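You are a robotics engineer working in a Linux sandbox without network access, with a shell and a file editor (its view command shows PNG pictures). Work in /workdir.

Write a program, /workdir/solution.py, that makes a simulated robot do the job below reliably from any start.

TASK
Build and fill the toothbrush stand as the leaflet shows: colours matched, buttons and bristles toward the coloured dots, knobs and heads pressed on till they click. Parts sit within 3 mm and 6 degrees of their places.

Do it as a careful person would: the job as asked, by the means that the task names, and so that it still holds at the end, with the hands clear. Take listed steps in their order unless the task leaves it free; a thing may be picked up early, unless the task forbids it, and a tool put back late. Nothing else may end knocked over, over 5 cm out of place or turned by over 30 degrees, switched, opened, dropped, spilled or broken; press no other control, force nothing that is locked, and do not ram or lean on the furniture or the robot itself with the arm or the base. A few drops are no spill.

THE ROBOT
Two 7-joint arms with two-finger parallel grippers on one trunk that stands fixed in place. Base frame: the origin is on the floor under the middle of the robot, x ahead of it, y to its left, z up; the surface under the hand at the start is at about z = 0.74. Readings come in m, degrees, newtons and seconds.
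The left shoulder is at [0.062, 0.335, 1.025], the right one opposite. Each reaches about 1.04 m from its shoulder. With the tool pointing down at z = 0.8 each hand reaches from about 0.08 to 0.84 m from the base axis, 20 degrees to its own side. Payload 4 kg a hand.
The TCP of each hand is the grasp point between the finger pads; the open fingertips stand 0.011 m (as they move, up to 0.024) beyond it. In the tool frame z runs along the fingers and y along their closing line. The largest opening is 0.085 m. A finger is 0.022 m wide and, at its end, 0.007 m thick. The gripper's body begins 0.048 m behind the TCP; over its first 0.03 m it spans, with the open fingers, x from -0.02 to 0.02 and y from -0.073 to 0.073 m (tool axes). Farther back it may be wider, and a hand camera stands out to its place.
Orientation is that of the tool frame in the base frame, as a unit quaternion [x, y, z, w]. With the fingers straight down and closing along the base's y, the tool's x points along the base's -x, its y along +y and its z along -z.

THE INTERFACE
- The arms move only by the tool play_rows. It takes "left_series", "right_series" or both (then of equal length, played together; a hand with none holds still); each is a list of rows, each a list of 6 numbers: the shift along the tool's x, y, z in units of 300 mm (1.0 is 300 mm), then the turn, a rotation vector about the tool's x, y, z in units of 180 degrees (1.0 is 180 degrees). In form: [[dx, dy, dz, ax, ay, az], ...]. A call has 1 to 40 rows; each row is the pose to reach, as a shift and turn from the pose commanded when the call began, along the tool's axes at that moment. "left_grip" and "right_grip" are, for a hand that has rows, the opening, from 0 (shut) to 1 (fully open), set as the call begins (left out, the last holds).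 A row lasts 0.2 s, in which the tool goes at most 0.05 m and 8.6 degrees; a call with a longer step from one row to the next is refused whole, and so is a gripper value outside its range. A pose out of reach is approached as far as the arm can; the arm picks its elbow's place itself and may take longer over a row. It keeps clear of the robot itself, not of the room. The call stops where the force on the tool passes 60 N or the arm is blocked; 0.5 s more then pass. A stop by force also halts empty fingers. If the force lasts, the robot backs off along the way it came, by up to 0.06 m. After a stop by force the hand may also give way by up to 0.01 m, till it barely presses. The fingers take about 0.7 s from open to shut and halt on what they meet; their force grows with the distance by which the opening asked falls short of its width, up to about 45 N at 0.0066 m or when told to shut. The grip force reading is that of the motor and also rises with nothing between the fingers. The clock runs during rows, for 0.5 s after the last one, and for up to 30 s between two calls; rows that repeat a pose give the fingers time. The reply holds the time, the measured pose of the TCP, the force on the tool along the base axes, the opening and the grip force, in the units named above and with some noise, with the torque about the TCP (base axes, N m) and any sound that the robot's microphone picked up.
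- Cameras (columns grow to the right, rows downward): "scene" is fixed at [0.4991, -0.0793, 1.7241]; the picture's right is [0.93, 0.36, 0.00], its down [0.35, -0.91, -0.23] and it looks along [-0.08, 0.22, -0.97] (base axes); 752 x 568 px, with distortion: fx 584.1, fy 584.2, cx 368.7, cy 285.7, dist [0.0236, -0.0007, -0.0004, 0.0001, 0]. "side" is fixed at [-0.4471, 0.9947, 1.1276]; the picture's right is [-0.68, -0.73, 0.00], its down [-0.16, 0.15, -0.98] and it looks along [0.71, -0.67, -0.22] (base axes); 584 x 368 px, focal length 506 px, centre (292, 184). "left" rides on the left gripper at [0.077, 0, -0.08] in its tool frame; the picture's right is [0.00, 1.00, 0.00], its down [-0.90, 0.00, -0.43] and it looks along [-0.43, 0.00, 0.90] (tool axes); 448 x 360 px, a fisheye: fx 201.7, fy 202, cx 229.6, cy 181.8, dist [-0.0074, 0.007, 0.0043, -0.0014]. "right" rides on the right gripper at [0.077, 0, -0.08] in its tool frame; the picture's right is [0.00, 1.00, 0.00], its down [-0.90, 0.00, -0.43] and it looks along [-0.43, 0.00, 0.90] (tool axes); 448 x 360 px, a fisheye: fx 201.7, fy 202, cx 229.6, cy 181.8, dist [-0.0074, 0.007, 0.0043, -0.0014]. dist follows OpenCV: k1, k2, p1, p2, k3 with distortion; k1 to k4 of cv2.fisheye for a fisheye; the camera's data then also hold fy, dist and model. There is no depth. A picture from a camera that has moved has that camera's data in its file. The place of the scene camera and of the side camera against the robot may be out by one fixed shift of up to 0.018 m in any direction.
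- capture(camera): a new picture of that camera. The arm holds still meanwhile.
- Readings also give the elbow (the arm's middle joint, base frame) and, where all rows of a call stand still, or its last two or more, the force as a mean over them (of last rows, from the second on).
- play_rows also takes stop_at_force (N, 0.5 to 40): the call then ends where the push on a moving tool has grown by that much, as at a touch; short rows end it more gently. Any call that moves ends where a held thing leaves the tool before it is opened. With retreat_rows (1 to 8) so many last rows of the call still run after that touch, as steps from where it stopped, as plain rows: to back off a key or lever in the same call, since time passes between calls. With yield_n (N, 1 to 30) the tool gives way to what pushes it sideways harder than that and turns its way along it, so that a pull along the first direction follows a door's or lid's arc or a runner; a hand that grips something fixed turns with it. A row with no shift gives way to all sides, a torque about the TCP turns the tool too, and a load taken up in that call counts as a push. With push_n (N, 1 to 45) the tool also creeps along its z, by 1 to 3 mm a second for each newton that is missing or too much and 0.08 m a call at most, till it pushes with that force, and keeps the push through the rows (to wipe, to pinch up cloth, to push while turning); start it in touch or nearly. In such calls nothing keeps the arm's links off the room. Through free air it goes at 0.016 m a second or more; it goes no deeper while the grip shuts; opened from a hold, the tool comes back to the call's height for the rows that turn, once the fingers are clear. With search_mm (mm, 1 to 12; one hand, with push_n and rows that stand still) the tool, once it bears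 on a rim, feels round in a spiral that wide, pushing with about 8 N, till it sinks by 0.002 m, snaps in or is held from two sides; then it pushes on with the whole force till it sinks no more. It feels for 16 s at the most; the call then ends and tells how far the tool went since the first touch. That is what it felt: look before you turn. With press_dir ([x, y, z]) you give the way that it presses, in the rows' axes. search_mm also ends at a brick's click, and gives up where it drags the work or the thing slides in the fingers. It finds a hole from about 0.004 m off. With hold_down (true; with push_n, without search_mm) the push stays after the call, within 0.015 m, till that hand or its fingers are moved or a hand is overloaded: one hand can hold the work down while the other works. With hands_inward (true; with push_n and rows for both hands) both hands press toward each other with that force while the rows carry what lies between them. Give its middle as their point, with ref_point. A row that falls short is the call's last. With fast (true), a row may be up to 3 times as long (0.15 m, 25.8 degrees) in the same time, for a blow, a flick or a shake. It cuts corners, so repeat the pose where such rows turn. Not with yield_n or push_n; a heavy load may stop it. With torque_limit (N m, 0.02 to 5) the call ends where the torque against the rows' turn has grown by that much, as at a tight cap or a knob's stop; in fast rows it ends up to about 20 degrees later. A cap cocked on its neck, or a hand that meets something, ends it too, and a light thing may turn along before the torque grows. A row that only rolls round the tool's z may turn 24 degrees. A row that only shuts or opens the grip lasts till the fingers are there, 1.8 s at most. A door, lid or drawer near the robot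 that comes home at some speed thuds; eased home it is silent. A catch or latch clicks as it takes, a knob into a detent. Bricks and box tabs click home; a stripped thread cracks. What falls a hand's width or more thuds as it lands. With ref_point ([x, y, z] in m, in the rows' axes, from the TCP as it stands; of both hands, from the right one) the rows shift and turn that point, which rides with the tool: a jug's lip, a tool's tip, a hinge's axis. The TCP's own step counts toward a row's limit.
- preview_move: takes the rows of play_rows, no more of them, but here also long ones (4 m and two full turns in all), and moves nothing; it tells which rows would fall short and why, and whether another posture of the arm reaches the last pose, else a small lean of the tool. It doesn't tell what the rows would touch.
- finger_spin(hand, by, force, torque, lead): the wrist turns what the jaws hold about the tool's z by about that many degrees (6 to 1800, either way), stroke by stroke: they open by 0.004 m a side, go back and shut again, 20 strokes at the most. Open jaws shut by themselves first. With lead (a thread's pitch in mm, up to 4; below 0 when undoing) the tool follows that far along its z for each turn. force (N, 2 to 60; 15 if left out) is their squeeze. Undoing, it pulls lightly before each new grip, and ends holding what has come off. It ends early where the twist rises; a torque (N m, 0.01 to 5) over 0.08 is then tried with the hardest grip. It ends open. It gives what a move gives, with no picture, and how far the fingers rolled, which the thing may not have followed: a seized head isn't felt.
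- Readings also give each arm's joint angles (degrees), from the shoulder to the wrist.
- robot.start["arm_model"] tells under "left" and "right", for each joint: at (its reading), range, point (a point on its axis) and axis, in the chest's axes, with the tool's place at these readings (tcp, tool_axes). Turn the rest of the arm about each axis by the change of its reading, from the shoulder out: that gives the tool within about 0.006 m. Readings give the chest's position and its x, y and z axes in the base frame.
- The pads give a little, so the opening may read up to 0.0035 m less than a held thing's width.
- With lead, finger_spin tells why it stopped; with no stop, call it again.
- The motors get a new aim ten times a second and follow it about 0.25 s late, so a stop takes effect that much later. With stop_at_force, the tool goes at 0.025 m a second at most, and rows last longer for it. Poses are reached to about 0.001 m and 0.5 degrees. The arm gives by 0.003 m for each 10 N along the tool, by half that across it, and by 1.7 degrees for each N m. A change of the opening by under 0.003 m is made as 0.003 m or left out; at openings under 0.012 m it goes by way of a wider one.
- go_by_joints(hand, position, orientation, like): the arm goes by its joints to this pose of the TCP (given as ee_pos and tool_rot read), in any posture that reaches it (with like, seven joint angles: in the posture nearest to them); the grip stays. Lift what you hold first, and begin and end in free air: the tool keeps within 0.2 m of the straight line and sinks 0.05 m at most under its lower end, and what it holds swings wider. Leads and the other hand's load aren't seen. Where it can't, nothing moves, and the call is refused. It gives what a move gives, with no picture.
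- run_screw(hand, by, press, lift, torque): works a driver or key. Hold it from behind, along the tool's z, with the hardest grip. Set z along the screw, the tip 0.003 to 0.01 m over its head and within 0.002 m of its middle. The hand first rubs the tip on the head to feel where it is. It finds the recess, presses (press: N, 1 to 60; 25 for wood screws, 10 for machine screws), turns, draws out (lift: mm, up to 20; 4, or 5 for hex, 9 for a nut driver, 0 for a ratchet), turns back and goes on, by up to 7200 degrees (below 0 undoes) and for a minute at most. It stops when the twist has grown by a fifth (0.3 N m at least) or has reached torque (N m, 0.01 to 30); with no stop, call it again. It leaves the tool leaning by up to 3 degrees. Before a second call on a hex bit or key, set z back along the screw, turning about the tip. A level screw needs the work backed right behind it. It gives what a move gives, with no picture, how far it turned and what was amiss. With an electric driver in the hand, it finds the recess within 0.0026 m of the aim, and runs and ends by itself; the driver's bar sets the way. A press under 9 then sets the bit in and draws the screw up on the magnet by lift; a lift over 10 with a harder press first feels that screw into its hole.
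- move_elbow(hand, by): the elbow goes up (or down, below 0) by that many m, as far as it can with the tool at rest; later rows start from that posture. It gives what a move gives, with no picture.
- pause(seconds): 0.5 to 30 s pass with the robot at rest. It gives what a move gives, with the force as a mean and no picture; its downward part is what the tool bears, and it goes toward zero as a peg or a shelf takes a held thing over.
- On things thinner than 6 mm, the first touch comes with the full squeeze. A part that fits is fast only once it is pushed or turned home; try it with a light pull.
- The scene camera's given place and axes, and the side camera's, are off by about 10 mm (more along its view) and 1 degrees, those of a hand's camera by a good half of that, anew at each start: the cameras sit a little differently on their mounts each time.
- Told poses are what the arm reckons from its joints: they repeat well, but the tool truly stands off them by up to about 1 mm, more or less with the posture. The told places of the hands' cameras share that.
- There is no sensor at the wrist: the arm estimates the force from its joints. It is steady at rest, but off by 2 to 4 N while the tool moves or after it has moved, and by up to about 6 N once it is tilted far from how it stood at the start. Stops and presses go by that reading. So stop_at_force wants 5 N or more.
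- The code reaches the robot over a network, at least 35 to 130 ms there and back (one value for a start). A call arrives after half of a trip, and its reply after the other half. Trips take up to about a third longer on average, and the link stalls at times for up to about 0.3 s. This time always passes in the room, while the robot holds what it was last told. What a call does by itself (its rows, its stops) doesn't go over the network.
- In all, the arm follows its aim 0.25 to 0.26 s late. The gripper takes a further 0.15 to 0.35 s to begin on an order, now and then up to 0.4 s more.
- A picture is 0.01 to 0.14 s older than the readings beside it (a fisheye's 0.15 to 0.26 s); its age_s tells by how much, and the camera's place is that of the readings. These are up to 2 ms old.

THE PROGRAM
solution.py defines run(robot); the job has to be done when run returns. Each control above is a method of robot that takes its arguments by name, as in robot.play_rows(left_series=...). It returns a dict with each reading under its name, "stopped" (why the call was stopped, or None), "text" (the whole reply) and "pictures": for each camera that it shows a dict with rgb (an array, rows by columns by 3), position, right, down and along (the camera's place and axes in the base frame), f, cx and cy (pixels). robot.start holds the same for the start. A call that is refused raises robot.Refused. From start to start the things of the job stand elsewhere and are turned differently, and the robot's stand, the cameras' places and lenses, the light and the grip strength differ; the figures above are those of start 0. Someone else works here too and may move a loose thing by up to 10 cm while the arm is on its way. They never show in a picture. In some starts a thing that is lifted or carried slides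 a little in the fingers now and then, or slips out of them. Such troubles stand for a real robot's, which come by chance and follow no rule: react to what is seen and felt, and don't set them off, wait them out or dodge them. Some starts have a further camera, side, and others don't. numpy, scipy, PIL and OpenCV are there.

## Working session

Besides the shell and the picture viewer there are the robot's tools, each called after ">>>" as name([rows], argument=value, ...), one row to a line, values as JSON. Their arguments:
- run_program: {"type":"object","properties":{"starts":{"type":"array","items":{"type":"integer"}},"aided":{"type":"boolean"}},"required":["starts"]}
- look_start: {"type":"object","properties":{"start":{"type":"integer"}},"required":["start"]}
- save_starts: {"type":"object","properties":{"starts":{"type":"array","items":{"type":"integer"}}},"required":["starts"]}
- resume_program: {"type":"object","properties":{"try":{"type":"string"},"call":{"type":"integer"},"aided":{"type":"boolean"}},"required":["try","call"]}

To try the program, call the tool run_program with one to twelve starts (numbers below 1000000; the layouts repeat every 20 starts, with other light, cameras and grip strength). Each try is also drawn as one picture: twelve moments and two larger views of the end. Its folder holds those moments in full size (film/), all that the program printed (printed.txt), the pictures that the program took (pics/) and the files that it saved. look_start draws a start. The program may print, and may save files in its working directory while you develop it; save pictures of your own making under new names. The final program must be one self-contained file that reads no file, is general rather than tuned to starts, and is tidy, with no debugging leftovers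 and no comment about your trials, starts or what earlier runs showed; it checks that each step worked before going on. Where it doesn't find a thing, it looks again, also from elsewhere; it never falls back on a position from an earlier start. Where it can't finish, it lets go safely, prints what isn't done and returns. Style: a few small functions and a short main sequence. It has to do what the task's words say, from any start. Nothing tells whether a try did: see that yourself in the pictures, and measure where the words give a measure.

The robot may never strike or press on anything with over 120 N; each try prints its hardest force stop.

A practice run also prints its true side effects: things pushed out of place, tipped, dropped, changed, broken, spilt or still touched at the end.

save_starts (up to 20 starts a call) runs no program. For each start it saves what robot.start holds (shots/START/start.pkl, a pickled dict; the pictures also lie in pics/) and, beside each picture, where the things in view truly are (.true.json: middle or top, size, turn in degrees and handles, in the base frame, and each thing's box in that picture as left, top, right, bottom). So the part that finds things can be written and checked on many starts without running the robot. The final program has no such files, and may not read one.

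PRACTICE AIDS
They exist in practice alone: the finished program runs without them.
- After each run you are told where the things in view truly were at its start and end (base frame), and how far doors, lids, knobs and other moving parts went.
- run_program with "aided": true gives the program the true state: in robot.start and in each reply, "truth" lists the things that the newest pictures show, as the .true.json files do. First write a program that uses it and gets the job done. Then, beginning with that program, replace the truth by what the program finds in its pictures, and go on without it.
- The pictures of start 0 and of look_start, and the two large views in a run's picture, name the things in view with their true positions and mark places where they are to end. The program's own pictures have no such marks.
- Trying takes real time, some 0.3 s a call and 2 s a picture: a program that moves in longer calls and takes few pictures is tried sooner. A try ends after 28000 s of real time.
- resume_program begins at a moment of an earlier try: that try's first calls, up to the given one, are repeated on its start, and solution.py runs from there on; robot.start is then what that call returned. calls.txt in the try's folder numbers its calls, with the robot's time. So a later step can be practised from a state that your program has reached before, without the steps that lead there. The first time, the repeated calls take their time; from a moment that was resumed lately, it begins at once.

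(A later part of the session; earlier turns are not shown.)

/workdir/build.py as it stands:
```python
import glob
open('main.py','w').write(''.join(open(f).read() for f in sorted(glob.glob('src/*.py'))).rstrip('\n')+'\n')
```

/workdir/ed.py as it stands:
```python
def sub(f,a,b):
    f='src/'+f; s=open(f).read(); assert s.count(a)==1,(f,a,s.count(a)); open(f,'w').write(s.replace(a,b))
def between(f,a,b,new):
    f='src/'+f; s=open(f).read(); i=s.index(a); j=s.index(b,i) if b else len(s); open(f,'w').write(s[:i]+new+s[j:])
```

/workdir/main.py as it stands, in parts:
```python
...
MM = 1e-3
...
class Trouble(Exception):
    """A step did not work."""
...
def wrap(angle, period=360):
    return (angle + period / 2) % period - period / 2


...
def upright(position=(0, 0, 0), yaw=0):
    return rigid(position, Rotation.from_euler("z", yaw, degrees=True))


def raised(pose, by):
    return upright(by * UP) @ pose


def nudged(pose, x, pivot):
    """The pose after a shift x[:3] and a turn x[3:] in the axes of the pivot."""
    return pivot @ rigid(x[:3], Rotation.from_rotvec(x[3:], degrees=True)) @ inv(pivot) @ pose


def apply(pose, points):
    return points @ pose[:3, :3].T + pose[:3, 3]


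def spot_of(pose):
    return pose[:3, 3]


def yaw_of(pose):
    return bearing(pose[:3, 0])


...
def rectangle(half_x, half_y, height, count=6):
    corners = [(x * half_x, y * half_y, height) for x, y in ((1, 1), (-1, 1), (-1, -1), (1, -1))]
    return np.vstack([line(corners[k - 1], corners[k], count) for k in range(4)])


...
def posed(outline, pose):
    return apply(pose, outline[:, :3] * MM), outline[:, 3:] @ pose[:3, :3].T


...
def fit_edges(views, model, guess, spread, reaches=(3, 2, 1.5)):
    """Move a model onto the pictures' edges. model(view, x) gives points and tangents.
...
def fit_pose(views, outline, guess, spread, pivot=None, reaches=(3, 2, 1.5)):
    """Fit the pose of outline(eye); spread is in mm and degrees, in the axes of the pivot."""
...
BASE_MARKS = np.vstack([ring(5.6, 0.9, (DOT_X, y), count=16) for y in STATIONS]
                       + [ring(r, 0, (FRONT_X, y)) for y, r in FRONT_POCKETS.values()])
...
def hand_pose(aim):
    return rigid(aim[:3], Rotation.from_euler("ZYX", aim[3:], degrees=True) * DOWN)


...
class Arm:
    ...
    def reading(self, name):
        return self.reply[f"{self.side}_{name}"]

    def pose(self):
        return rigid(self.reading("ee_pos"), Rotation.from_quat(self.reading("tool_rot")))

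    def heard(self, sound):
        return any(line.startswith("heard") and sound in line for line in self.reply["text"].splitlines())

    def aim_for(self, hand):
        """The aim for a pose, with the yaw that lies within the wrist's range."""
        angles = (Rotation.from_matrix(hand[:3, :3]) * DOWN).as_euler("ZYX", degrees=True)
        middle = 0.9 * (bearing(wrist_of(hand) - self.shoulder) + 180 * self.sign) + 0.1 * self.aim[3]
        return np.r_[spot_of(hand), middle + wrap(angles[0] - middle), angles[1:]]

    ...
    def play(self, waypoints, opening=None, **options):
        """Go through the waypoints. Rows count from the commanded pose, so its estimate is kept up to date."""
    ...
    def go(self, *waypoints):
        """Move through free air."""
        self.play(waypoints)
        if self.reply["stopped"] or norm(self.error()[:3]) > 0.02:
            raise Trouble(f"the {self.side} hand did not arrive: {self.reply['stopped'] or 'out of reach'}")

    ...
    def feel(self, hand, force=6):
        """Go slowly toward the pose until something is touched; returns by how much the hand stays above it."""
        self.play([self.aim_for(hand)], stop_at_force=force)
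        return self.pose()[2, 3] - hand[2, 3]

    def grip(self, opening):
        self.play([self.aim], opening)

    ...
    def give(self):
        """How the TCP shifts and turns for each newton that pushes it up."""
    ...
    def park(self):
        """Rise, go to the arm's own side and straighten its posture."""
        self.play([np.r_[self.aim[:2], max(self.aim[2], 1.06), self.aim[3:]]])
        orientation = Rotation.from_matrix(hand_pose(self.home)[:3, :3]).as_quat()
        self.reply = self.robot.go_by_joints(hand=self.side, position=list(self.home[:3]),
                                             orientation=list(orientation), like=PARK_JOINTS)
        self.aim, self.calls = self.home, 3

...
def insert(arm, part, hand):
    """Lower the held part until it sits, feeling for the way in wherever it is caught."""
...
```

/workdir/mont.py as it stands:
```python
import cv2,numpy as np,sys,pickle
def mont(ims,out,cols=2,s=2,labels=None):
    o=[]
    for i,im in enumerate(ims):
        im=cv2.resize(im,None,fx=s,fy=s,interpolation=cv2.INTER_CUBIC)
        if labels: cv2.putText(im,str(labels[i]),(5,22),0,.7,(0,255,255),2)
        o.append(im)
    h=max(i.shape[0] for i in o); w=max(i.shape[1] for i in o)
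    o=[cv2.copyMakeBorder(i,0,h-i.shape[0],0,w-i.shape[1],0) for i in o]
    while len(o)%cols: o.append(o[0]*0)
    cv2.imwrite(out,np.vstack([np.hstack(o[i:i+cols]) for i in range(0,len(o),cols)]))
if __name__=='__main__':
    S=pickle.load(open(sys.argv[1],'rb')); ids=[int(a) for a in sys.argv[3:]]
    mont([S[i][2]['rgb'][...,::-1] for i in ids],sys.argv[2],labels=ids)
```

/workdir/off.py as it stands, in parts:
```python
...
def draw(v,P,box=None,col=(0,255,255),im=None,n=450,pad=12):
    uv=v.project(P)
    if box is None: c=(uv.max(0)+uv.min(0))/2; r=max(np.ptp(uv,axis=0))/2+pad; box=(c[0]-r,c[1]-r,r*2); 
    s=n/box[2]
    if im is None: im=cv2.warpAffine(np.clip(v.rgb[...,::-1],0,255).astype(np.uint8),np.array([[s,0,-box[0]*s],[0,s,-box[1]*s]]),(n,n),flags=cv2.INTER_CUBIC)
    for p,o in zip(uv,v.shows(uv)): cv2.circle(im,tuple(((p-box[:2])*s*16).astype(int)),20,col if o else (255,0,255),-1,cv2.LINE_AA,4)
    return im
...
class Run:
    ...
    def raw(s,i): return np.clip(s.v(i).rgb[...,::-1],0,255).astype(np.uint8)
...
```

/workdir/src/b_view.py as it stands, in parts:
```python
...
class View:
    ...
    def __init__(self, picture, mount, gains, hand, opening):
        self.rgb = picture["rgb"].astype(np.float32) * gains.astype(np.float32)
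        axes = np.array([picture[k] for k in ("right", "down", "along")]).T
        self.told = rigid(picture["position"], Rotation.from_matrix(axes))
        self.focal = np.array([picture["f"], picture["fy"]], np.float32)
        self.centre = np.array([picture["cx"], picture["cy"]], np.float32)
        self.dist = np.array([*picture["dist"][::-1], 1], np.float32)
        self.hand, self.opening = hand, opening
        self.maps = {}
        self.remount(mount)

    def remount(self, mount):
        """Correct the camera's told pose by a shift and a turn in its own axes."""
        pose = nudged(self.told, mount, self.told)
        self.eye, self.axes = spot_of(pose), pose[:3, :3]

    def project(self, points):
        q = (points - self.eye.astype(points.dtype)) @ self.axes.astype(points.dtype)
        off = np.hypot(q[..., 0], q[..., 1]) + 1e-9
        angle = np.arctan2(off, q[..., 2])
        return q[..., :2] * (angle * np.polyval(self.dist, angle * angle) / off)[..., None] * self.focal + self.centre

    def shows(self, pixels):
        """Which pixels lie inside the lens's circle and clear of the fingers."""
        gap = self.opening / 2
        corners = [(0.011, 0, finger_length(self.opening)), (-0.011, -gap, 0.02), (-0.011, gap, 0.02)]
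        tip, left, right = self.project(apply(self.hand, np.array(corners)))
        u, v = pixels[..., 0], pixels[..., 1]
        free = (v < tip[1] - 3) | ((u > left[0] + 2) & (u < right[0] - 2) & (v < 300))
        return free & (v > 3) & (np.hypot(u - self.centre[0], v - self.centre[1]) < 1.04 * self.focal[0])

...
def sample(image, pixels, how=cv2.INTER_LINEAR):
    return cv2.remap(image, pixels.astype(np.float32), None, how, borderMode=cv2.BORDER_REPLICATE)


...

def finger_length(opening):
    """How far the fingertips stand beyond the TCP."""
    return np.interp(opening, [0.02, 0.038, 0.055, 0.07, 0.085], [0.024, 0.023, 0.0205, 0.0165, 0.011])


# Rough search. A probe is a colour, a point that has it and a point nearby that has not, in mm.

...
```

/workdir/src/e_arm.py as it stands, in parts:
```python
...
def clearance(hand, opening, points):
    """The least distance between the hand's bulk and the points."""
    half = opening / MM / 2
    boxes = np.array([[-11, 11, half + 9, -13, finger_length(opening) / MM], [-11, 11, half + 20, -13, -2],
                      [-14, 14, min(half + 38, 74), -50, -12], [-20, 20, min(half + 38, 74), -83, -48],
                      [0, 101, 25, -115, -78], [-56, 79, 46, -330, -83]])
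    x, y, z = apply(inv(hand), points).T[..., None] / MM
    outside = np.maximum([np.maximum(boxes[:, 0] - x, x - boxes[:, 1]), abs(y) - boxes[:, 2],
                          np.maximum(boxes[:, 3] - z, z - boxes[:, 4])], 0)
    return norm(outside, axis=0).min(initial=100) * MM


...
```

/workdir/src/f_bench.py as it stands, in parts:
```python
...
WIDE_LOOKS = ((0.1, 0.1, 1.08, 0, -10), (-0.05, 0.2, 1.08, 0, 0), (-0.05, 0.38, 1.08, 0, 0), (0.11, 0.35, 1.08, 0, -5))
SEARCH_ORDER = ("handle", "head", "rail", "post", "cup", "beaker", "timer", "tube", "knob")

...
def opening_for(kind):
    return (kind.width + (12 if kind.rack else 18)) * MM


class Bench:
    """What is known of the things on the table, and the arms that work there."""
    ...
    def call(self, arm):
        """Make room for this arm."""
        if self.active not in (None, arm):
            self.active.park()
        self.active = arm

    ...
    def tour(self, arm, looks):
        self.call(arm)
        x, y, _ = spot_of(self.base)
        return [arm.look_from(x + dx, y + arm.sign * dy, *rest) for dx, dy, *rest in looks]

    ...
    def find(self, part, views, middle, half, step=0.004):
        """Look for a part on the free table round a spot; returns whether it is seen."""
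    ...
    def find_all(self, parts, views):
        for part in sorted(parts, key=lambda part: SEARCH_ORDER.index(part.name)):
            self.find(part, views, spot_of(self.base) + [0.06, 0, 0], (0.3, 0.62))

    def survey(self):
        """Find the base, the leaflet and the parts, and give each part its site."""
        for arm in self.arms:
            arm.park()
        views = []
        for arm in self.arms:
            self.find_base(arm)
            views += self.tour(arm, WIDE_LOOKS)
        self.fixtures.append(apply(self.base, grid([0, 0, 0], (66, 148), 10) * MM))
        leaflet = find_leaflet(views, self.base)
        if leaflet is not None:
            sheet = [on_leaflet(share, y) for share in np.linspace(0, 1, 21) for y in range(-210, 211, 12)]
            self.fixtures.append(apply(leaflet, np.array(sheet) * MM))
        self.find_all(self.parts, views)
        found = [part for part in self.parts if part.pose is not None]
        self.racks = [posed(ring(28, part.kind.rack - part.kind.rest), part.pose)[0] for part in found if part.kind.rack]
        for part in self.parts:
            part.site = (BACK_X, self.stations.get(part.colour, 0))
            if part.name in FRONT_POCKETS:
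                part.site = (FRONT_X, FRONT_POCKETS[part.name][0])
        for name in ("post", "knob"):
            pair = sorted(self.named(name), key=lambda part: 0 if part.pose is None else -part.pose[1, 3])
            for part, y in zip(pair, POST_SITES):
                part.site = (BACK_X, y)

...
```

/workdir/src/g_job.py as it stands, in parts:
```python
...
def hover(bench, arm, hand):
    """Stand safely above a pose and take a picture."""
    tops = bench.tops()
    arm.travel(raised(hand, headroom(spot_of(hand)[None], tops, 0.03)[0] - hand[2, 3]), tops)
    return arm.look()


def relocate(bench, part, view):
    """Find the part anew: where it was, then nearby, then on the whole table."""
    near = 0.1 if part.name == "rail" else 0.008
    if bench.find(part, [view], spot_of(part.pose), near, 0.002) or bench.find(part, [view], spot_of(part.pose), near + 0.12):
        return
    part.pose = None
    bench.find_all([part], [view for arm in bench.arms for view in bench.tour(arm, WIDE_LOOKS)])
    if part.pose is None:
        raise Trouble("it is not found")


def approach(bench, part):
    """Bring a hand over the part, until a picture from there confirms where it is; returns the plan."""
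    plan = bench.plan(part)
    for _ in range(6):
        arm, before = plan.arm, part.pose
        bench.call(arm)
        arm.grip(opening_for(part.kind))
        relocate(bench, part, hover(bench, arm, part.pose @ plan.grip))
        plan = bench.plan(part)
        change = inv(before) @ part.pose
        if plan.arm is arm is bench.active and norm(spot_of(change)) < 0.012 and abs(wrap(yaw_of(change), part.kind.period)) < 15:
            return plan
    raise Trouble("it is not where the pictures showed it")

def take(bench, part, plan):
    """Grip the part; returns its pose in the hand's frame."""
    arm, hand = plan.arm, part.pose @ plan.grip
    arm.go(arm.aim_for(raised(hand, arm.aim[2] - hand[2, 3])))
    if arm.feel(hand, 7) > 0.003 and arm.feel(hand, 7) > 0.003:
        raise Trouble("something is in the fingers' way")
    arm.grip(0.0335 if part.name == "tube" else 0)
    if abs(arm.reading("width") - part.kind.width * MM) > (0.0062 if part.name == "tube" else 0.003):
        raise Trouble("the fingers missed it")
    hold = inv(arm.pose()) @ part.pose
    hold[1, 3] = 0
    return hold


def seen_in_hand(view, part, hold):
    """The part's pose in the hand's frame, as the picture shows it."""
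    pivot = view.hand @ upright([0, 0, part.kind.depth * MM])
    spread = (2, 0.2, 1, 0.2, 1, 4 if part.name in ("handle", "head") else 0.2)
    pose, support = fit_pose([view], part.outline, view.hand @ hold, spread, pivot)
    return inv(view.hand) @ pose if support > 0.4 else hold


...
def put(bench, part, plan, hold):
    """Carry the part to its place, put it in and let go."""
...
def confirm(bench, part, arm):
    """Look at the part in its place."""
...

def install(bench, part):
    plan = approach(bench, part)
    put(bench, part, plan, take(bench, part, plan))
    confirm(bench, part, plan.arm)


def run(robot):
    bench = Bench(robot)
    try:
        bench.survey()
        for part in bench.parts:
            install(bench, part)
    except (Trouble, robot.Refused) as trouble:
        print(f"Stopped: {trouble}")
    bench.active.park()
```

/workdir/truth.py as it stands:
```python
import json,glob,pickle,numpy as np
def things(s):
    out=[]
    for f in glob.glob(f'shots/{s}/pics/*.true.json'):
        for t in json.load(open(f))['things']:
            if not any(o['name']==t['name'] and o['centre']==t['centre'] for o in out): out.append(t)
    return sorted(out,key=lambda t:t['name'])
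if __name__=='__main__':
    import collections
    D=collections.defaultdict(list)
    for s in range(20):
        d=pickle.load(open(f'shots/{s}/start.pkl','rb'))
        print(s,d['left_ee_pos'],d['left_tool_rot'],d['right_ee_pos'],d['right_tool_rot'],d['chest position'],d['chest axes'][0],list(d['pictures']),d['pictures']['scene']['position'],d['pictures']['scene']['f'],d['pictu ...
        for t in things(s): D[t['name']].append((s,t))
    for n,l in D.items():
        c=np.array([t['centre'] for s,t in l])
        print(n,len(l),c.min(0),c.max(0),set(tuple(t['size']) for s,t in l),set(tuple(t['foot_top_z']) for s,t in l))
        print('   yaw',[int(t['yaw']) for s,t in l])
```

```bash
cd /workdir && python - <<'E'
from ed import *
between('g_job.py','def relocate','def take','''def relocate(bench, part, view):
    """Find the part anew: where it was, then nearby; it is forgotten where the picture shows it in neither."""
    if not (bench.find(part, [view], spot_of(part.pose), 0.008, 0.002) or bench.find(part, [view], spot_of(part.pose), 0.14)):
        part.pose = None


def approach(bench, part):
    """Bring a hand over the part, until a picture from there confirms where it is; returns the plan."""
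    for _ in range(8):
        if part.pose is None:
            bench.seek(part)
        plan, before = bench.plan(part), part.pose
        bench.call(plan.arm)
        plan.arm.grip(opening_for(part.kind))
        relocate(bench, part, hover(bench, plan.arm, part.pose @ plan.grip))
        if part.pose is not None:
            plan, change = bench.plan(part), inv(before) @ part.pose
            if plan.arm is bench.active and norm(spot_of(change)) < 0.012 and abs(wrap(yaw_of(change), part.kind.period)) < 15:
                return plan
    raise Trouble("it is not where the pictures showed it")


''')
sub('g_job.py','spread = (2, 0.2, 1, 0.2, 1,','spread = (2, 0.5, 1, 0.2, 1,')
between('g_job.py','def install',None,'''def install(bench, part):
    """Bring a part to its place, starting afresh where a step fails."""
    for _ in range(3):
        try:
            plan = approach(bench, part)
            hold = take(bench, part, plan)
        except Trouble as trouble:
            print(f"{part}: {trouble}")
            bench.active.grip(opening_for(part.kind))
            continue
        put(bench, part, plan, hold)
        confirm(bench, part, plan.arm)
        return
    raise Trouble(f"{part} is not in its place")


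def run(robot):
    bench = Bench(robot)
    try:
        bench.survey()
        for part in bench.parts:
            install(bench, part)
    except (Trouble, robot.Refused) as trouble:
        print(f"Stopped: {trouble}")
    bench.active.park()
''')
sub('f_bench.py','''    def survey(self):''','''    def seek(self, part):
        """Look over the table again for a part whose place is not known."""
        for looks in (WIDE_LOOKS, OTHER_LOOKS):
            for arm in sorted(self.arms, key=lambda arm: arm is not self.active):
                self.find_all([part], self.tour(arm, looks))
                if part.pose is not None:
                    return
        raise Trouble("it is not found")

    def survey(self):''')
sub('f_bench.py','SEARCH_ORDER =','OTHER_LOOKS = ((-0.1, 0.03, 1.06, 90, 0), (-0.08, 0.3, 1.06, 120, 0), (0.1, 0.48, 1.06, 90, 0), (0.12, 0.2, 1.08, 70, 0))\nSEARCH_ORDER =')
sub('f_bench.py','''        x, y, _ = spot_of(self.base)
''','''        arm.play([np.r_[arm.aim[:2], max(arm.aim[2], 1.06), arm.aim[3:]]], 0.085)
        x, y, _ = spot_of(self.base)
''')
E
python build.py; cat solution.py
```

```text
import sys; sys.path.insert(0,'/workdir')
from dev import run
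```

>>> run_program(starts=[0,2], aided=true)

```text
start 0: the program ran to its end; ended at 364 s after 176 calls; force stops 0; side effects: tb post1 is still touched; picture: runs/016_start0/film.png
truly, at the start (base frame, m): square post middle [0.405, -0.059, 0.796], turned -90.0 degrees; square post middle [0.405, -0.121, 0.796], turned -90.0 degrees; brush rail middle [0.301, 0.118, 0.745], turned -85.0 degrees; blue drip cup middle [0.549, 0.169, 0.751], turned 57.0 degrees; blue toothbrush handle middle [0.5, 0.413, 0.824], turned -78.0 degrees; green drip cup middle [0.572, 0.322, 0.751], turned -92.0 degrees; green toothbrush handle middle [0.5, 0.529, 0.824], turned -115.0 degrees; red drip cup middle [0.274, 0.52, 0.751], turned -83.0 degrees; red toothbrush handle middle [0.5, 0.355, 0.824], turned -60.0 degrees; purple drip cup middle [0.354, 0.447, 0.751], turned 120.0 degrees; purple toothbrush handle middle [0.5, 0.471, 0.824], turned -98.0 degrees; rinsing beaker middle [0.289, 0.356, 0.776], turned 15.0 degrees; mint toothpaste middle [0.564, 0.04, 0.795], turned -20.0 degrees; sand timer middle [0.289, -0.158, 0.78], turned 139.0 degrees; post knob middle [0.567, -0.126, 0.75], turned -75.0 degrees; post knob middle [0.293, -0.093, 0.75], turned 110.0 degrees
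truly, at the end (base frame, m): square post middle [0.405, -0.059, 0.796], turned -90.0 degrees; square post middle [0.38, 0.401, 1.075], turned 70.0 degrees; brush rail middle [0.301, 0.118, 0.745], turned -85.0 degrees; blue drip cup middle [0.449, 0.23, 0.759], turned 59.0 degrees; blue toothbrush handle middle [0.5, 0.413, 0.824], turned -78.0 degrees; green drip cup middle [0.449, 0.178, 0.759], turned -123.0 degrees; green toothbrush handle middle [0.5, 0.529, 0.824], turned -115.0 degrees; red drip cup middle [0.449, 0.125, 0.759], turned -80.0 degrees; red toothbrush handle middle [0.5, 0.355, 0.824], turned -60.0 degrees; purple drip cup middle [0.449, 0.073, 0.759], turned 120.0 degrees; purple toothbrush handle middle [0.5, 0.471, 0.824], turned -98.0 degrees; rinsing beaker middle [0.289, 0.356, 0.776], turned 15.0 degrees; mint toothpaste middle [0.564, 0.04, 0.795], turned -20.0 degrees; sand timer middle [0.289, -0.158, 0.78], turned 139.0 degrees; post knob middle [0.567, -0.126, 0.75], turned -75.0 degrees; post knob middle [0.293, -0.093, 0.75], turned 110.0 degrees
Stopped: it does not go in
cpu 17 clock 364 placed 4 red cup@97:search; green cup@115:search; blue cup@134:search; purple cup@152:search; post@170:search; post@172:search; post@174:search; post@174:it does not go in

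start 2: the program ran to its end; ended at 378 s after 237 calls; force stops 0; side effects: tb knob1 is still touched; picture: runs/016_start2/film.png
truly, at the start (base frame, m): square post middle [0.405, -0.159, 0.796], turned -90.0 degrees; square post middle [0.405, -0.221, 0.796], turned -90.0 degrees; brush rail middle [0.261, 0.049, 0.745], turned -79.0 degrees; blue drip cup middle [0.425, 0.481, 0.751], turned -10.0 degrees; blue toothbrush handle middle [0.5, 0.313, 0.824], turned -78.0 degrees; green drip cup middle [0.42, 0.364, 0.751], turned -179.0 degrees; green toothbrush handle middle [0.5, 0.429, 0.824], turned -115.0 degrees; red drip cup middle [0.231, 0.372, 0.751], turned 56.0 degrees; red toothbrush handle middle [0.5, 0.255, 0.824], turned -60.0 degrees; purple drip cup middle [0.402, 0.263, 0.751], turned 34.0 degrees; purple toothbrush handle middle [0.5, 0.371, 0.824], turned -98.0 degrees; rinsing beaker middle [0.581, 0.296, 0.776], turned 55.0 degrees; mint toothpaste middle [0.581, -0.093, 0.795], turned -81.0 degrees; sand timer middle [0.458, -0.263, 0.78], turned 136.0 degrees; post knob middle [0.276, -0.179, 0.75], turned 24.0 degrees; post knob middle [0.553, -0.003, 0.75], turned 11.0 degrees
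truly, at the end (base frame, m): square post middle [0.454, 0.178, 0.8], turned -90.0 degrees; square post middle [0.454, -0.078, 0.8], turned -90.0 degrees; brush rail middle [0.453, 0.05, 0.835], turned -90.0 degrees; blue drip cup middle [0.454, 0.127, 0.759], turned -40.0 degrees; blue toothbrush handle middle [0.5, 0.313, 0.824], turned -78.0 degrees; green drip cup middle [0.453, 0.076, 0.759], turned 137.0 degrees; green toothbrush handle middle [0.5, 0.429, 0.824], turned -115.0 degrees; red drip cup middle [0.454, 0.024, 0.759], turned 56.0 degrees; red toothbrush handle middle [0.5, 0.255, 0.824], turned -60.0 degrees; purple drip cup middle [0.454, -0.028, 0.759], turned 4.0 degrees; purple toothbrush handle middle [0.5, 0.371, 0.824], turned -98.0 degrees; rinsing beaker middle [0.581, 0.296, 0.776], turned 55.0 degrees; mint toothpaste middle [0.581, -0.093, 0.795], turned -81.0 degrees; sand timer middle [0.458, -0.263, 0.78], turned 136.0 degrees; post knob middle [0.454, -0.078, 0.851], turned 16.0 degrees; post knob middle [0.381, 0.401, 1.087], turned 145.0 degrees
Stopped: it does not click
cpu 18 clock 378 placed 8 knob@235:it does not click
```

```bash
cd /workdir; cat > lg <<'E'
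#!/bin/bash
# lg RUN FROM TO [all]
awk -v a=$2 -v b=$3 '$1>=a && $1<=b' runs/$1/log.txt | if [ -z "$4" ]; then grep -v '^ *[0-9]* *[0-9]*     [lr] play  ' | grep -v 'fit locate'; else cat; fi | sed 's/  */ /g' | cut -c1-210
E
chmod +x lg; ./lg 016_start0 0 103 | grep -v " view"; echo; ./lg 016_start2 208 237 all| grep -v 'fit locate'
```

```text
 2 15 l go_b [ 380.4 399.6 1099.5] F [0.7 1.3 0.2] w85.3 g0 q347 [ 10. 95. 123.] 
 4 19 r go_b [ 379.6 -399.9 1099.7] F [-0.2 -0.3 -1.8] w85.3 g0 q347 [ 5. 95. 123.] 
 8 25 l play {'left_grip': 1.0} [ 450.2 50.4 1079.8] F [-1.6 4.1 1.1] w85.3 g0 q347 [-17. 75. 136.] 
 29 48 calib [-4.5 2.1 1.4] [-0.4 0.1 0.4] [417.7 149.6 757.3][0.1 0. 0. ]
 30 49 l play {'left_grip': 1.0} [ 412.7 152.4 1060.4] F [0.9 3. 0.2] w85.3 g0 q347 [-24. 98. 144.] 
 44 67 l go_b [ 379.3 399.8 1099.9] F [0.6 0.8 0.5] w85.3 g0 q347 [ -0. 95. 122.] 
 48 73 r play {'right_grip': 1.0} [ 450.1 -49.6 1080.8] F [ 0.3 -1. 0. ] w85.3 g0 q347 [-26. 74. 134.] 
 69 98 calib [ 2. 2.4 -4.1] [-0. 0.3 -0. ] [417.3 148.8 758.1][-0.1 0. 0. ]
 70 100 r play {'right_grip': 1.0} [ 416. 141.7 1059.7] F [-0.1 -0.6 -1.2] w85.3 g0 q347 [-20. 54. 115.] 
 82 112 fit find_leaflet marks.<lambda> [8, 9, 10, 11, 20, 21, 22, 23] sup 0.95 d [ 6.6 -7. -2.4] [ 0. -1.5 3. ] -> [633.4 91.3 737.6] -1.0
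 82 112 ===== red cup [275.1 518.6 740. ][-0. -0. 0.]
 82 112 plan red cup 2.9 left grip [180. 0.] turn 0
 84 130 r go_b [ 380.4 -400.1 1100.4] F [ 2.9 -0.6 -1. ] w85.3 g0 q347 [ 2. 94. 122.] 
 85 131 l play {'left_grip': 0.659} [ 380. 399.9 1100. ] F [0.5 1.7 0.2] w56.4 g0 q347 [ -0. 94. 122.] 
 88 136 plan red cup 2.7 left grip [180. 0.] turn 0
 90 143 l play {'stop_at_force': 7} [275.1 518.7 777. ] F [-0.2 2.7 2.1] w56.4 g0 q347 [ 8. 136. 56.] 
 91 144 l play {'left_grip': 0.0} [275.2 518.7 777.2] F [-0.1 2.5 2.1] w37.6 g44 q347 [ 8. 136. 56.] 
 94 150 fit seen_in_hand red cup.outline [25] sup 0.84 d [0. 0.5 0.1] [0. 0.2 0. ] -> [453.4 122.7 784.8] -0.0
 94 150 fit seen_goal marks.<lambda> [25] sup 0.21 d [ 0.7 0.5 -0. ] [ 0. -0. -0.] -> [418.4 150.1 757.3] 0.1
 96 152 l play {'stop_at_force': 6} [453.9 124.2 794.1] F [ 0.7 1.6 -0.5] w37.6 g44 q347 [ -0. 105. -28.] ['stopped in row 1 (left hand): TOUCH']
 97 170 l play {'push_n': 10, 'search_mm': 4, 'press_dir': ''} [449.5 125.5 783.8] F [-2.3 2. 10.7] w37.6 g44 q347 [ -0. 107. -28.] ['the left tool went since the first touch: [-0.0043, 0.0018, -0.0011]']
 98 171 l play {'stop_at_force': 6} [449.6 125.5 783.7] F [-1.1 1.2 1.1] w37.6 g44 q347 [ -0. 107. -28.] ['stopped in row 1 (left hand): TOUCH']
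 99 172 l play {'left_grip': 0.659} [449.7 125.4 783.7] F [-1.5 0.8 0.1] w56.4 g0 q347 [ 0. 106. -28.] 
 102 175 fit confirm red cup.outline [26] sup 0.53 d [-0.6 0.3 0. ] [-0. -0. 0.] -> [453.2 124. 747.3] 0.1
 102 175 ===== green cup [571.5 321. 740. ][-0. 0. 0.]
 102 175 plan green cup 3.1 left grip [120. -12.] turn -30
 103 176 l play {'left_grip': 0.659} [449.4 124.4 899.7] F [0.1 1.7 0.6] w56.4 g0 q347 [ 0. 100. -28.] 

 208 317 l play [ 274.7 -177.6 901.3] F [-1.2 -1.3 0.2] w43.5 g0 q347 [ 3. 76. -65.] 
 209 322 l play {'stop_at_force': 7} [ 275.3 -178.5 772.6] F [-0.3 1.8 -1.4] w43.5 g0 q347 [ 2. 83. -65.] 
 210 324 l play {'left_grip': 0.0} [ 275.3 -178.5 772.7] F [-0.4 1.7 -1.3] w25.9 g41 q347 [ 2. 83. -65.] 
 211 327 l play [452.4 -76.6 914.6] F [-2.1 -0.1 -0.8] w25.9 g41 q347 [ 3. 72. -44.] 
 213 328 view 46 left
 213 328 fit seen_in_hand knob.outline [46] sup 0.68 d [-0.1 -0.7 1.3] [ 0. -0.2 -0. ] -> [452.3 -76.2 881.2] -0.0
 213 328 fit seen_goal marks.<lambda> [46] sup 0.18 d [ 0.1 -0.4 -0. ] [-0. -0. 0.] -> [417.3 50.3 759.3] 0.0
 214 328 l play [452.7 -78.1 896. ] F [-0.2 -0.4 0.1] w25.9 g41 q347 [ 3. 74. -44.] 
 215 330 l play {'stop_at_force': 6} [452.5 -77.8 874.3] F [-0.7 0.6 0.5] w25.9 g41 q347 [ 3. 75. -44.] ['stopped in row 1 (left hand): TOUCH']
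 216 333 l play {'stop_at_force': 30} [451.6 -77.2 868.5] F [-2.8 -0.1 -1.6] w25.6 g41 q347 [ 3. 76. -45.] ['heard: snap', 'stopped in row 9 (left hand): TOUCH']
 217 334 l play {'left_grip': 0.518} [452.3 -77.3 869.6] F [-2.1 0.3 -0.5] w44.5 g0 q347 [ 3. 75. -45.] 
 218 335 l play [452.1 -77.5 909.3] F [-1.1 0.2 -1.2] w44.5 g0 q347 [ 3. 73. -45.] 
 220 336 view 47 left
 220 336 fit confirm knob.outline [47] sup 0.89 d [ 0.3 -0.1 0. ] [-0. -0. 0.] -> [453.5 -77.3 841.4] -0.0
 220 336 ===== knob [552.8 -2.3 740.6][-0. -0. -0.]
 220 336 plan knob 2.8 left grip [285. -0.] turn 0
 221 337 l play {'left_grip': 0.518} [452. -77.4 908.9] F [-1. 0.3 -1.1] w44.5 g0 q347 [ 3. 73. -45.] 
 222 341 l play [553.3 -2.4 900.9] F [-0.6 0. -0.2] w44.5 g0 q347 [ 28. 66. -125.] 
 224 342 view 48 left
 224 342 plan knob 2.8 left grip [285. 0.] turn 0
 225 343 l play [552.5 -3.4 900.6] F [-0.5 -0.7 -1. ] w44.5 g0 q347 [ 28. 66. -125.] 
 226 349 l play {'stop_at_force': 7} [552.9 -2.3 771.1] F [-0.5 -0.4 -1.8] w44.5 g0 q347 [ 25. 73. -122.] 
 227 350 l play {'left_grip': 0.0} [552.5 -2.7 771.5] F [-0.4 -1.1 -0.1] w25.9 g41 q347 [ 25. 73. -122.] 
 228 353 l play [452.6 179.6 912.4] F [ 0.7 -0.1 -0.5] w25.6 g40 q347 [ 31. 104. -111.] 
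 230 354 view 49 left
 230 354 fit seen_in_hand knob.outline [49] sup 0.78 d [-0. -0.8 0.2] [ 0. -0.2 0. ] -> [452.2 178.7 881.2] -0.0
 230 354 fit seen_goal marks.<lambda> [49] sup 0.62 d [ 0.1 -0.4 0. ] [ 0. -0. -0.] -> [417.3 50.3 759.4] -0.0
 231 355 l play [454.1 179. 892.2] F [-0.5 -1.1 -1.1] w25.6 g41 q347 [ 30. 106. -109.] 
 232 357 l play {'stop_at_force': 6} [454.4 178.8 873.1] F [-1.5 -1.6 0.6] w25.6 g41 q347 [ 29. 107. -108.] ['stopped in row 1 (left hand): TOUCH']
 233 359 l play {'stop_at_force': 30} [453.6 179. 871.4] F [-1.2 1.5 -1.9] w25.3 g41 q347 [ 29. 107. -109.] ['stopped in row 7 (left hand): TOUCH']
 234 361 l play {'stop_at_force': 38} [452.1 179.7 864.8] F [ 0.2 -0.5 0.8] w25.3 g41 q347 [ 29. 108. -109.] ['stopped in row 8 (left hand): TOUCH']
 235 363 l play {'stop_at_force': 40} [451.8 179.6 864.6] F [-0.6 -0.6 2.4] w25.3 g41 q347 [ 29. 108. -108.] ['stopped in row 7 (left hand): TOUCH']
 235 363 TROUBLE in insert it does not click
 236 365 l play [ 452.1 179.9 1060. ] F [-1.1 -0.8 -1.5] w25.3 g40 q347 [ 34. 87. -117.] 
 237 378 l go_b [ 380.7 400. 1099.5] F [-1.3 -0.8 0.5] w25.3 g41 q347 [ 8. 95. 123.] 
```

```bash
cd /workdir && cat > t22.py <<'E'
from off import *
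r=Run('016_start0'); ims=[];lab=[]
for i in (1,7,8,9,13,19,20,21,24,25,26,28):
    v=r.v(i); side=r.d['views'][i][0]; b=r.d['bases'][side]
    out=np.vstack([BASE_MARKS,rectangle(66,148,0,10)])
    p,s=fit_pose([v],lambda e:BASE_MARKS,b,(5,5,.1,.02,.02,2),reaches=(8,5,3,2))
    print(i,side,(p[:3,3]*1e3).round(1),round(yaw_of(p),1),round(s,2))
    if i in(7,21,25,26): ims.append(draw(v,posed(out,b)[0],n=500,pad=4)); lab.append(str(i))
mont(ims,'v/a.png',cols=2,s=1,labels=lab)
E
python t22.py; grep -n "calib" runs/015_start0/log.txt; ./lg 015_start0 84 102 | grep "fit\|TOUCH"
```

```text
1 left [417.5 149.5 757.3] 0.2 1.0
7 left [417.7 149.6 757.3] 0.1 0.98
8 left [418.4 149.4 757.3] 0.1 0.96
9 left [418.1 149.5 757.3] 0.1 0.99
13 right [417.1 148.8 758. ] -0.0 1.0
19 right [417.2 148.6 758. ] -0.0 0.98
20 right [417.3 148.6 758.1] -0.1 0.94
21 right [417.  149.  758.1] -0.1 0.97
24 left [419.1 147.2 757.3] -0.0 0.18
25 left [417.  146.3 757.3] -8.5 0.26
26 left [412.3 150.8 757.3] -0.5 0.97
28 left [412.5 150.8 757.4] -0.5 0.95
21:  28   48 calib [-4.6  2.8  1.1] [-0.3  0.1  0.5] [417.7 149.6 757.9][-0.  0.  0.]
48:  66   93 calib [ 2.   2.4 -4.2] [-0.1  0.4 -0.1] [417.4 148.8 758.4][0. 0. 0.]
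 90 141 fit seen_in_hand red cup.outline [25] sup 0.81 d [-0.4 -0. 0.2] [ 0. 0.3 -0. ] -> [453.7 123.7 785.5] -0.2
 90 141 fit seen_goal marks.<lambda> [25] sup 0.23 d [ 0.2 0.8 -0. ] [ 0. -0. -0.] -> [417.9 150.4 757.9] -0.1
 92 144 l play {'stop_at_force': 6} [453.9 123.6 784.7] F [-0.5 1.1 3.2] w37.6 g44 q347 [ -0. 106. -28.] ['stopped in row 1 (left hand): TOUCH']
 96 148 fit confirm red cup.outline [26] sup 0.86 d [ 0.4 -0.3 -0. ] [-0. -0. -0.] -> [454.1 123.3 747.9] -0.1
```

View /workdir/v/a.png

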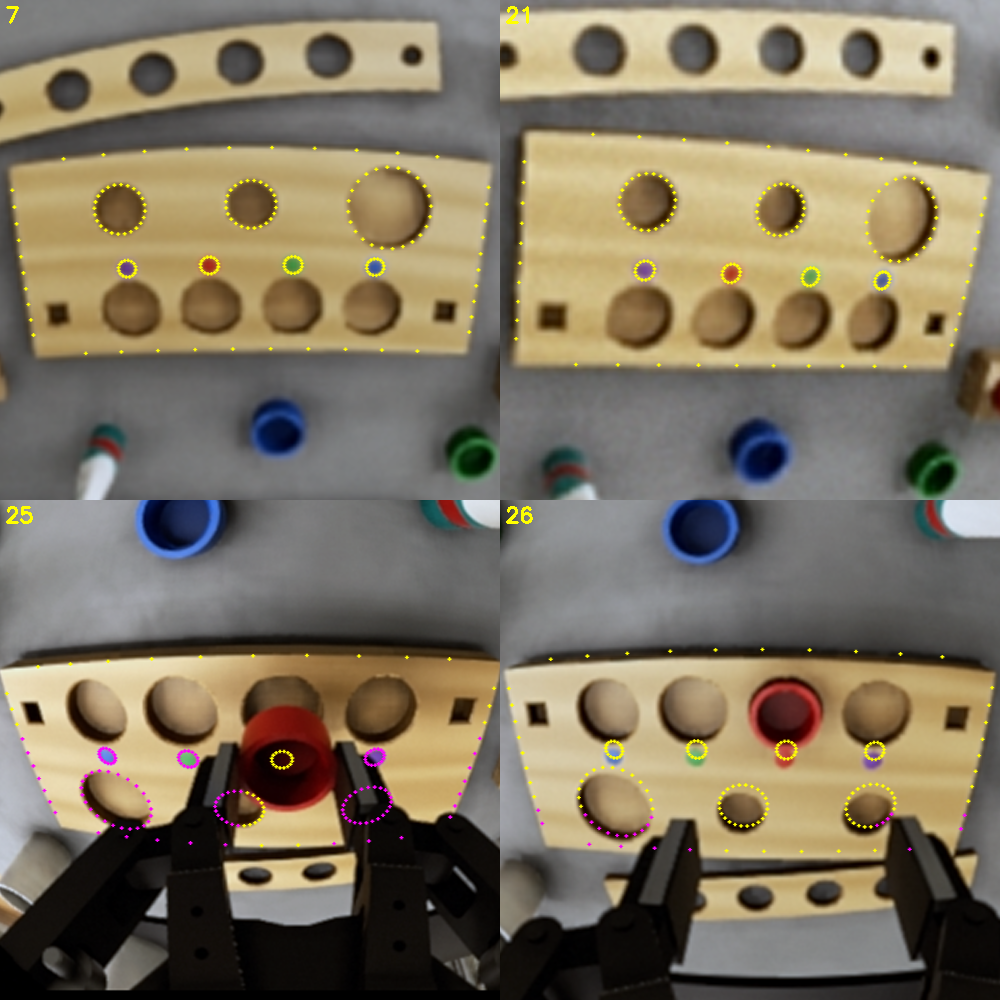

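```bash
cd /workdir && cp solution.py wrap.py && cat > solution.py <<'E'
import sys; sys.path.insert(0,'/workdir')
from main import *
def run(robot):
    a=Arm(robot,'left')
    def say(t): print(t,(np.array(a.reading('ee_pos'))*1e3).round(1),a.reading('wrist_force'),a.reading('width'),[l[:40] for l in a.reply['text'].splitlines() if l.startswith(('heard','stopped'))])
    h=a.pose(); a.grip(0.044); a.go(a.aim_for(raised(h,0.025))); a.grip(0); say('shut')
    a.feel(raised(h,0.0),6); say('touch'); g=a.give(); print(g*1e3)
    h=hand_pose(a.aim)
    for f in range(10,60,5):
        a.play([a.aim_for(nudged(h,-g*f,upright(spot_of(h))))],stop_at_force=40); say(f)
        if a.heard('snap'): break
    a.go(a.aim_for(raised(h,0.05))); say('up')
E
head -240 runs/016_start2/calls.txt | tail -12 | cut -c1-150
```

```text
226 348.6 s play_rows
227 350.3 s play_rows
228 353.4 s play_rows
229 354.4 s pause
230 354.5 s capture
231 355.2 s play_rows
232 356.9 s play_rows
233 358.8 s play_rows
234 361.2 s play_rows
235 363.3 s play_rows
236 364.8 s play_rows
237 377.6 s go_by_joints
```

>>> resume_program(try="016_start2", call=232)

```text
start 2: the program ran to its end; ended at 368 s after 11 calls; force stops 0; side effects: none; picture: runs/017_start2/film.png
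truly, at the start (base frame, m): square post middle [0.405, -0.159, 0.796], turned -90.0 degrees; square post middle [0.405, -0.221, 0.796], turned -90.0 degrees; brush rail middle [0.261, 0.049, 0.745], turned -79.0 degrees; blue drip cup middle [0.425, 0.481, 0.751], turned -10.0 degrees; blue toothbrush handle middle [0.5, 0.313, 0.824], turned -78.0 degrees; green drip cup middle [0.42, 0.364, 0.751], turned -179.0 degrees; green toothbrush handle middle [0.5, 0.429, 0.824], turned -115.0 degrees; red drip cup middle [0.231, 0.372, 0.751], turned 56.0 degrees; red toothbrush handle middle [0.5, 0.255, 0.824], turned -60.0 degrees; purple drip cup middle [0.402, 0.263, 0.751], turned 34.0 degrees; purple toothbrush handle middle [0.5, 0.371, 0.824], turned -98.0 degrees; rinsing beaker middle [0.581, 0.296, 0.776], turned 55.0 degrees; mint toothpaste middle [0.581, -0.093, 0.795], turned -81.0 degrees; sand timer middle [0.458, -0.263, 0.78], turned 136.0 degrees; post knob middle [0.276, -0.179, 0.75], turned 24.0 degrees; post knob middle [0.553, -0.003, 0.75], turned 11.0 degrees
truly, at the end (base frame, m): square post middle [0.453, 0.178, 0.8], turned -90.0 degrees; square post middle [0.453, -0.078, 0.8], turned -90.0 degrees; brush rail middle [0.453, 0.05, 0.835], turned -90.0 degrees; blue drip cup middle [0.454, 0.127, 0.759], turned -40.0 degrees; blue toothbrush handle middle [0.5, 0.313, 0.824], turned -78.0 degrees; green drip cup middle [0.453, 0.076, 0.759], turned 137.0 degrees; green toothbrush handle middle [0.5, 0.429, 0.824], turned -115.0 degrees; red drip cup middle [0.454, 0.024, 0.759], turned 56.0 degrees; red toothbrush handle middle [0.5, 0.255, 0.824], turned -60.0 degrees; purple drip cup middle [0.454, -0.028, 0.759], turned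 4.0 degrees; purple toothbrush handle middle [0.5, 0.371, 0.824], turned -98.0 degrees; rinsing beaker middle [0.581, 0.296, 0.776], turned 55.0 degrees; mint toothpaste middle [0.581, -0.093, 0.795], turned -81.0 degrees; sand timer middle [0.458, -0.263, 0.78], turned 136.0 degrees; post knob middle [0.453, -0.078, 0.851], turned 15.0 degrees; post knob middle [0.453, 0.178, 0.851], turned 6.0 degrees
shut [453.8 178.4 898.4] [-1.1, -1.4, -2.3] 0.0 []
touch [454.1 178.1 886.9] [-1.4, -0.5, -0.9] 0.0 ['stopped in row 1 (left hand): the force ']
[  0.24637566  -0.08679168   0.57243931 -21.48548638 -41.526303
  -1.52965024]
10 [453.8 178.3 886.7] [0.0, -1.8, 11.3] 0.0 []
15 [453.6 178.4 886.6] [0.7, -2.0, 15.1] 0.0 []
20 [453.1 178.6 886.2] [0.9, -1.1, 20.7] 0.0 []
25 [453.  178.5 886.1] [1.2, -1.0, 26.5] 0.0 []
30 [452.8 178.5 886. ] [1.0, -1.0, 31.9] 0.0 []
35 [452.8 178.5 885.1] [1.2, -2.5, 34.8] 0.0 ['heard: snap']
up [453.8 178.3 936.2] [-0.4, -1.5, 0.4] 0.0 []
```

```bash
cd /workdir && cp wrap.py solution.py && python - <<'E'
from ed import *
sub('b_view.py','''        self.hand, self.opening = hand, opening
        self.maps = {}
        self.remount(mount)
''','''        self.hand, self.maps = hand, {}
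        self.remount(mount)
        rows, columns = np.indices(self.rgb.shape[:2])
        self.free = ((rows > 3) & (np.hypot(columns - picture["cx"], rows - picture["cy"]) < 1.04 * picture["f"])).astype(np.uint8)
        for side, (x0, x1, y0, y1, z0, z1) in itertools.product((-1, 1), hand_boxes(opening)[:4]):
            corners = itertools.product((x0, x1), side * np.linspace(y0, y1, 4), np.linspace(z0, z1, 4))
            self.hide(apply(hand, np.array(list(corners)) * MM))
''')
between('b_view.py','    def shows','    def map','''    def hide(self, points):
        """Leave out what lies behind the body that these points span."""
        cv2.fillConvexPoly(self.free, cv2.convexHull(self.project(points).round().astype(np.int32)), 0)

    def shows(self, pixels):
        return sample(self.free, np.atleast_3d(pixels.T).T, cv2.INTER_NEAREST).reshape(pixels.shape[:-1])

''')
sub('b_view.py','np.atleast_3d(pixels.T).T','pixels.reshape(len(pixels), -1, 2)')
between('b_view.py','def finger_length','# Rough search','''def hand_boxes(opening):
    """The bulk of one half of the hand as boxes (x0, x1, y0, y1, z0, z1), in mm in the tool's frame."""
    gap = opening / MM / 2
    tip = np.interp(gap, [10, 19, 27.5, 35, 42.5], [24, 23, 20.5, 16.5, 11])
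    wide = min(gap + 38, 74)
    return np.array([[-11, 11, gap, gap + 9, -13, tip], [-11, 11, gap, gap + 20, -13, -2], [-14, 14, gap, wide, -50, -12],
                     [-20, 20, 0, wide, -83, -48], [0, 101, 0, 25, -115, -78], [-56, 79, 0, 46, -330, -83]])


''')
between('e_arm.py','    half = opening / MM / 2','    return norm(outside','''    x0, x1, _, y1, z0, z1 = hand_boxes(opening).T
    x, y, z = apply(inv(hand), points).T[..., None] / MM
    outside = np.maximum([np.maximum(x0 - x, x - x1), abs(y) - y1, np.maximum(z0 - z, z - z1)], 0)
''')
E
cat > t22.py <<'E'
from off import *
r=Run('016_start2'); ims=[];lab=[]
for i in (9,24,25,37,46,47):
    v=r.v(i); im=(255*(r.raw(i)/255.)**.6).astype(np.uint8); c,_=cv2.findContours(v.free,cv2.RETR_LIST,cv2.CHAIN_APPROX_NONE); cv2.drawContours(im,c,-1,(0,255,255),1); ims.append(im); lab.append(str(i))
mont(ims,'v/a.png',cols=3,s=1,labels=lab)
E
python t22.py
```

```text
(no output)
```

View /workdir/v/a.png

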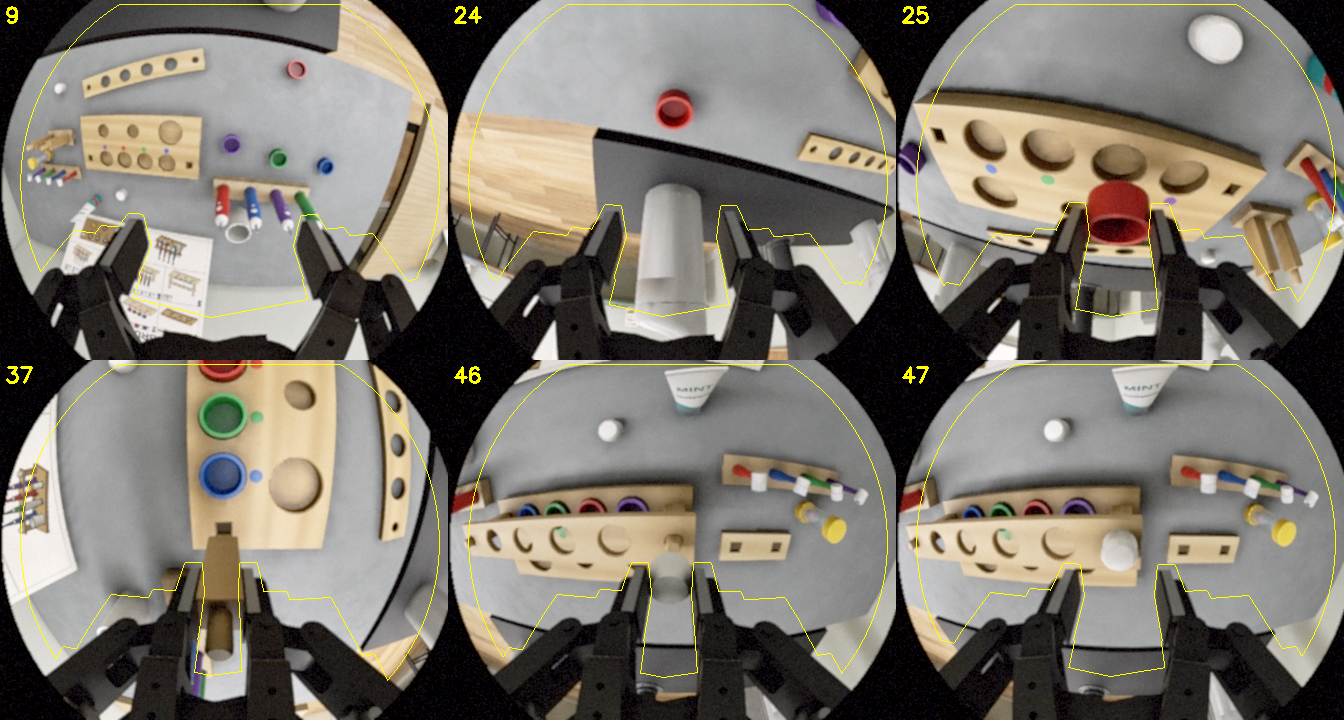

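```bash
cd /workdir && cat > t22.py <<'E'
from off import *
for n in ('016_start0','016_start2'):
  r=Run(n)
  for side,ids in (('left',range(1,8)),('right',range(13,20))):
    V=[r.v(i) for i in ids]; b=r.d['bases'][side]
    x,s=fit_edges(V,lambda v,x:posed(rectangle(x[0],x[1],0,12)+[x[2],x[3],0,0,0,0],b),[66,148,0,0],[3,3,3,3],(4,3,2,1.5)); print(x,s)
    x,s=fit_edges(V,lambda v,x:posed(np.vstack([rectangle(x[0],x[0],0,4)+[x[1],k*x[2],0,0,0,0] for k in(-1,1)]),b),[7,36,128],[3,3,3],(4,3,2,1.5)); print('  sq',x,s)
E
python t22.py
```

```text
[ 66.49 149.14   0.61   0.09] 1.0
  sq [  7.27  36.23 128.14] 0.995475113122172
[ 66.43 148.95   0.55  -0.33] 1.0
  sq [  7.42  36.18 128.2 ] 0.9864253393665159
[ 66.59 149.12   0.58   0.09] 1.0
  sq [  7.22  36.23 128.14] 0.9910313901345291
[ 66.47 148.95   0.74  -0.18] 1.0
  sq [  7.41  36.23 128.1 ] 0.9866071428571429
```

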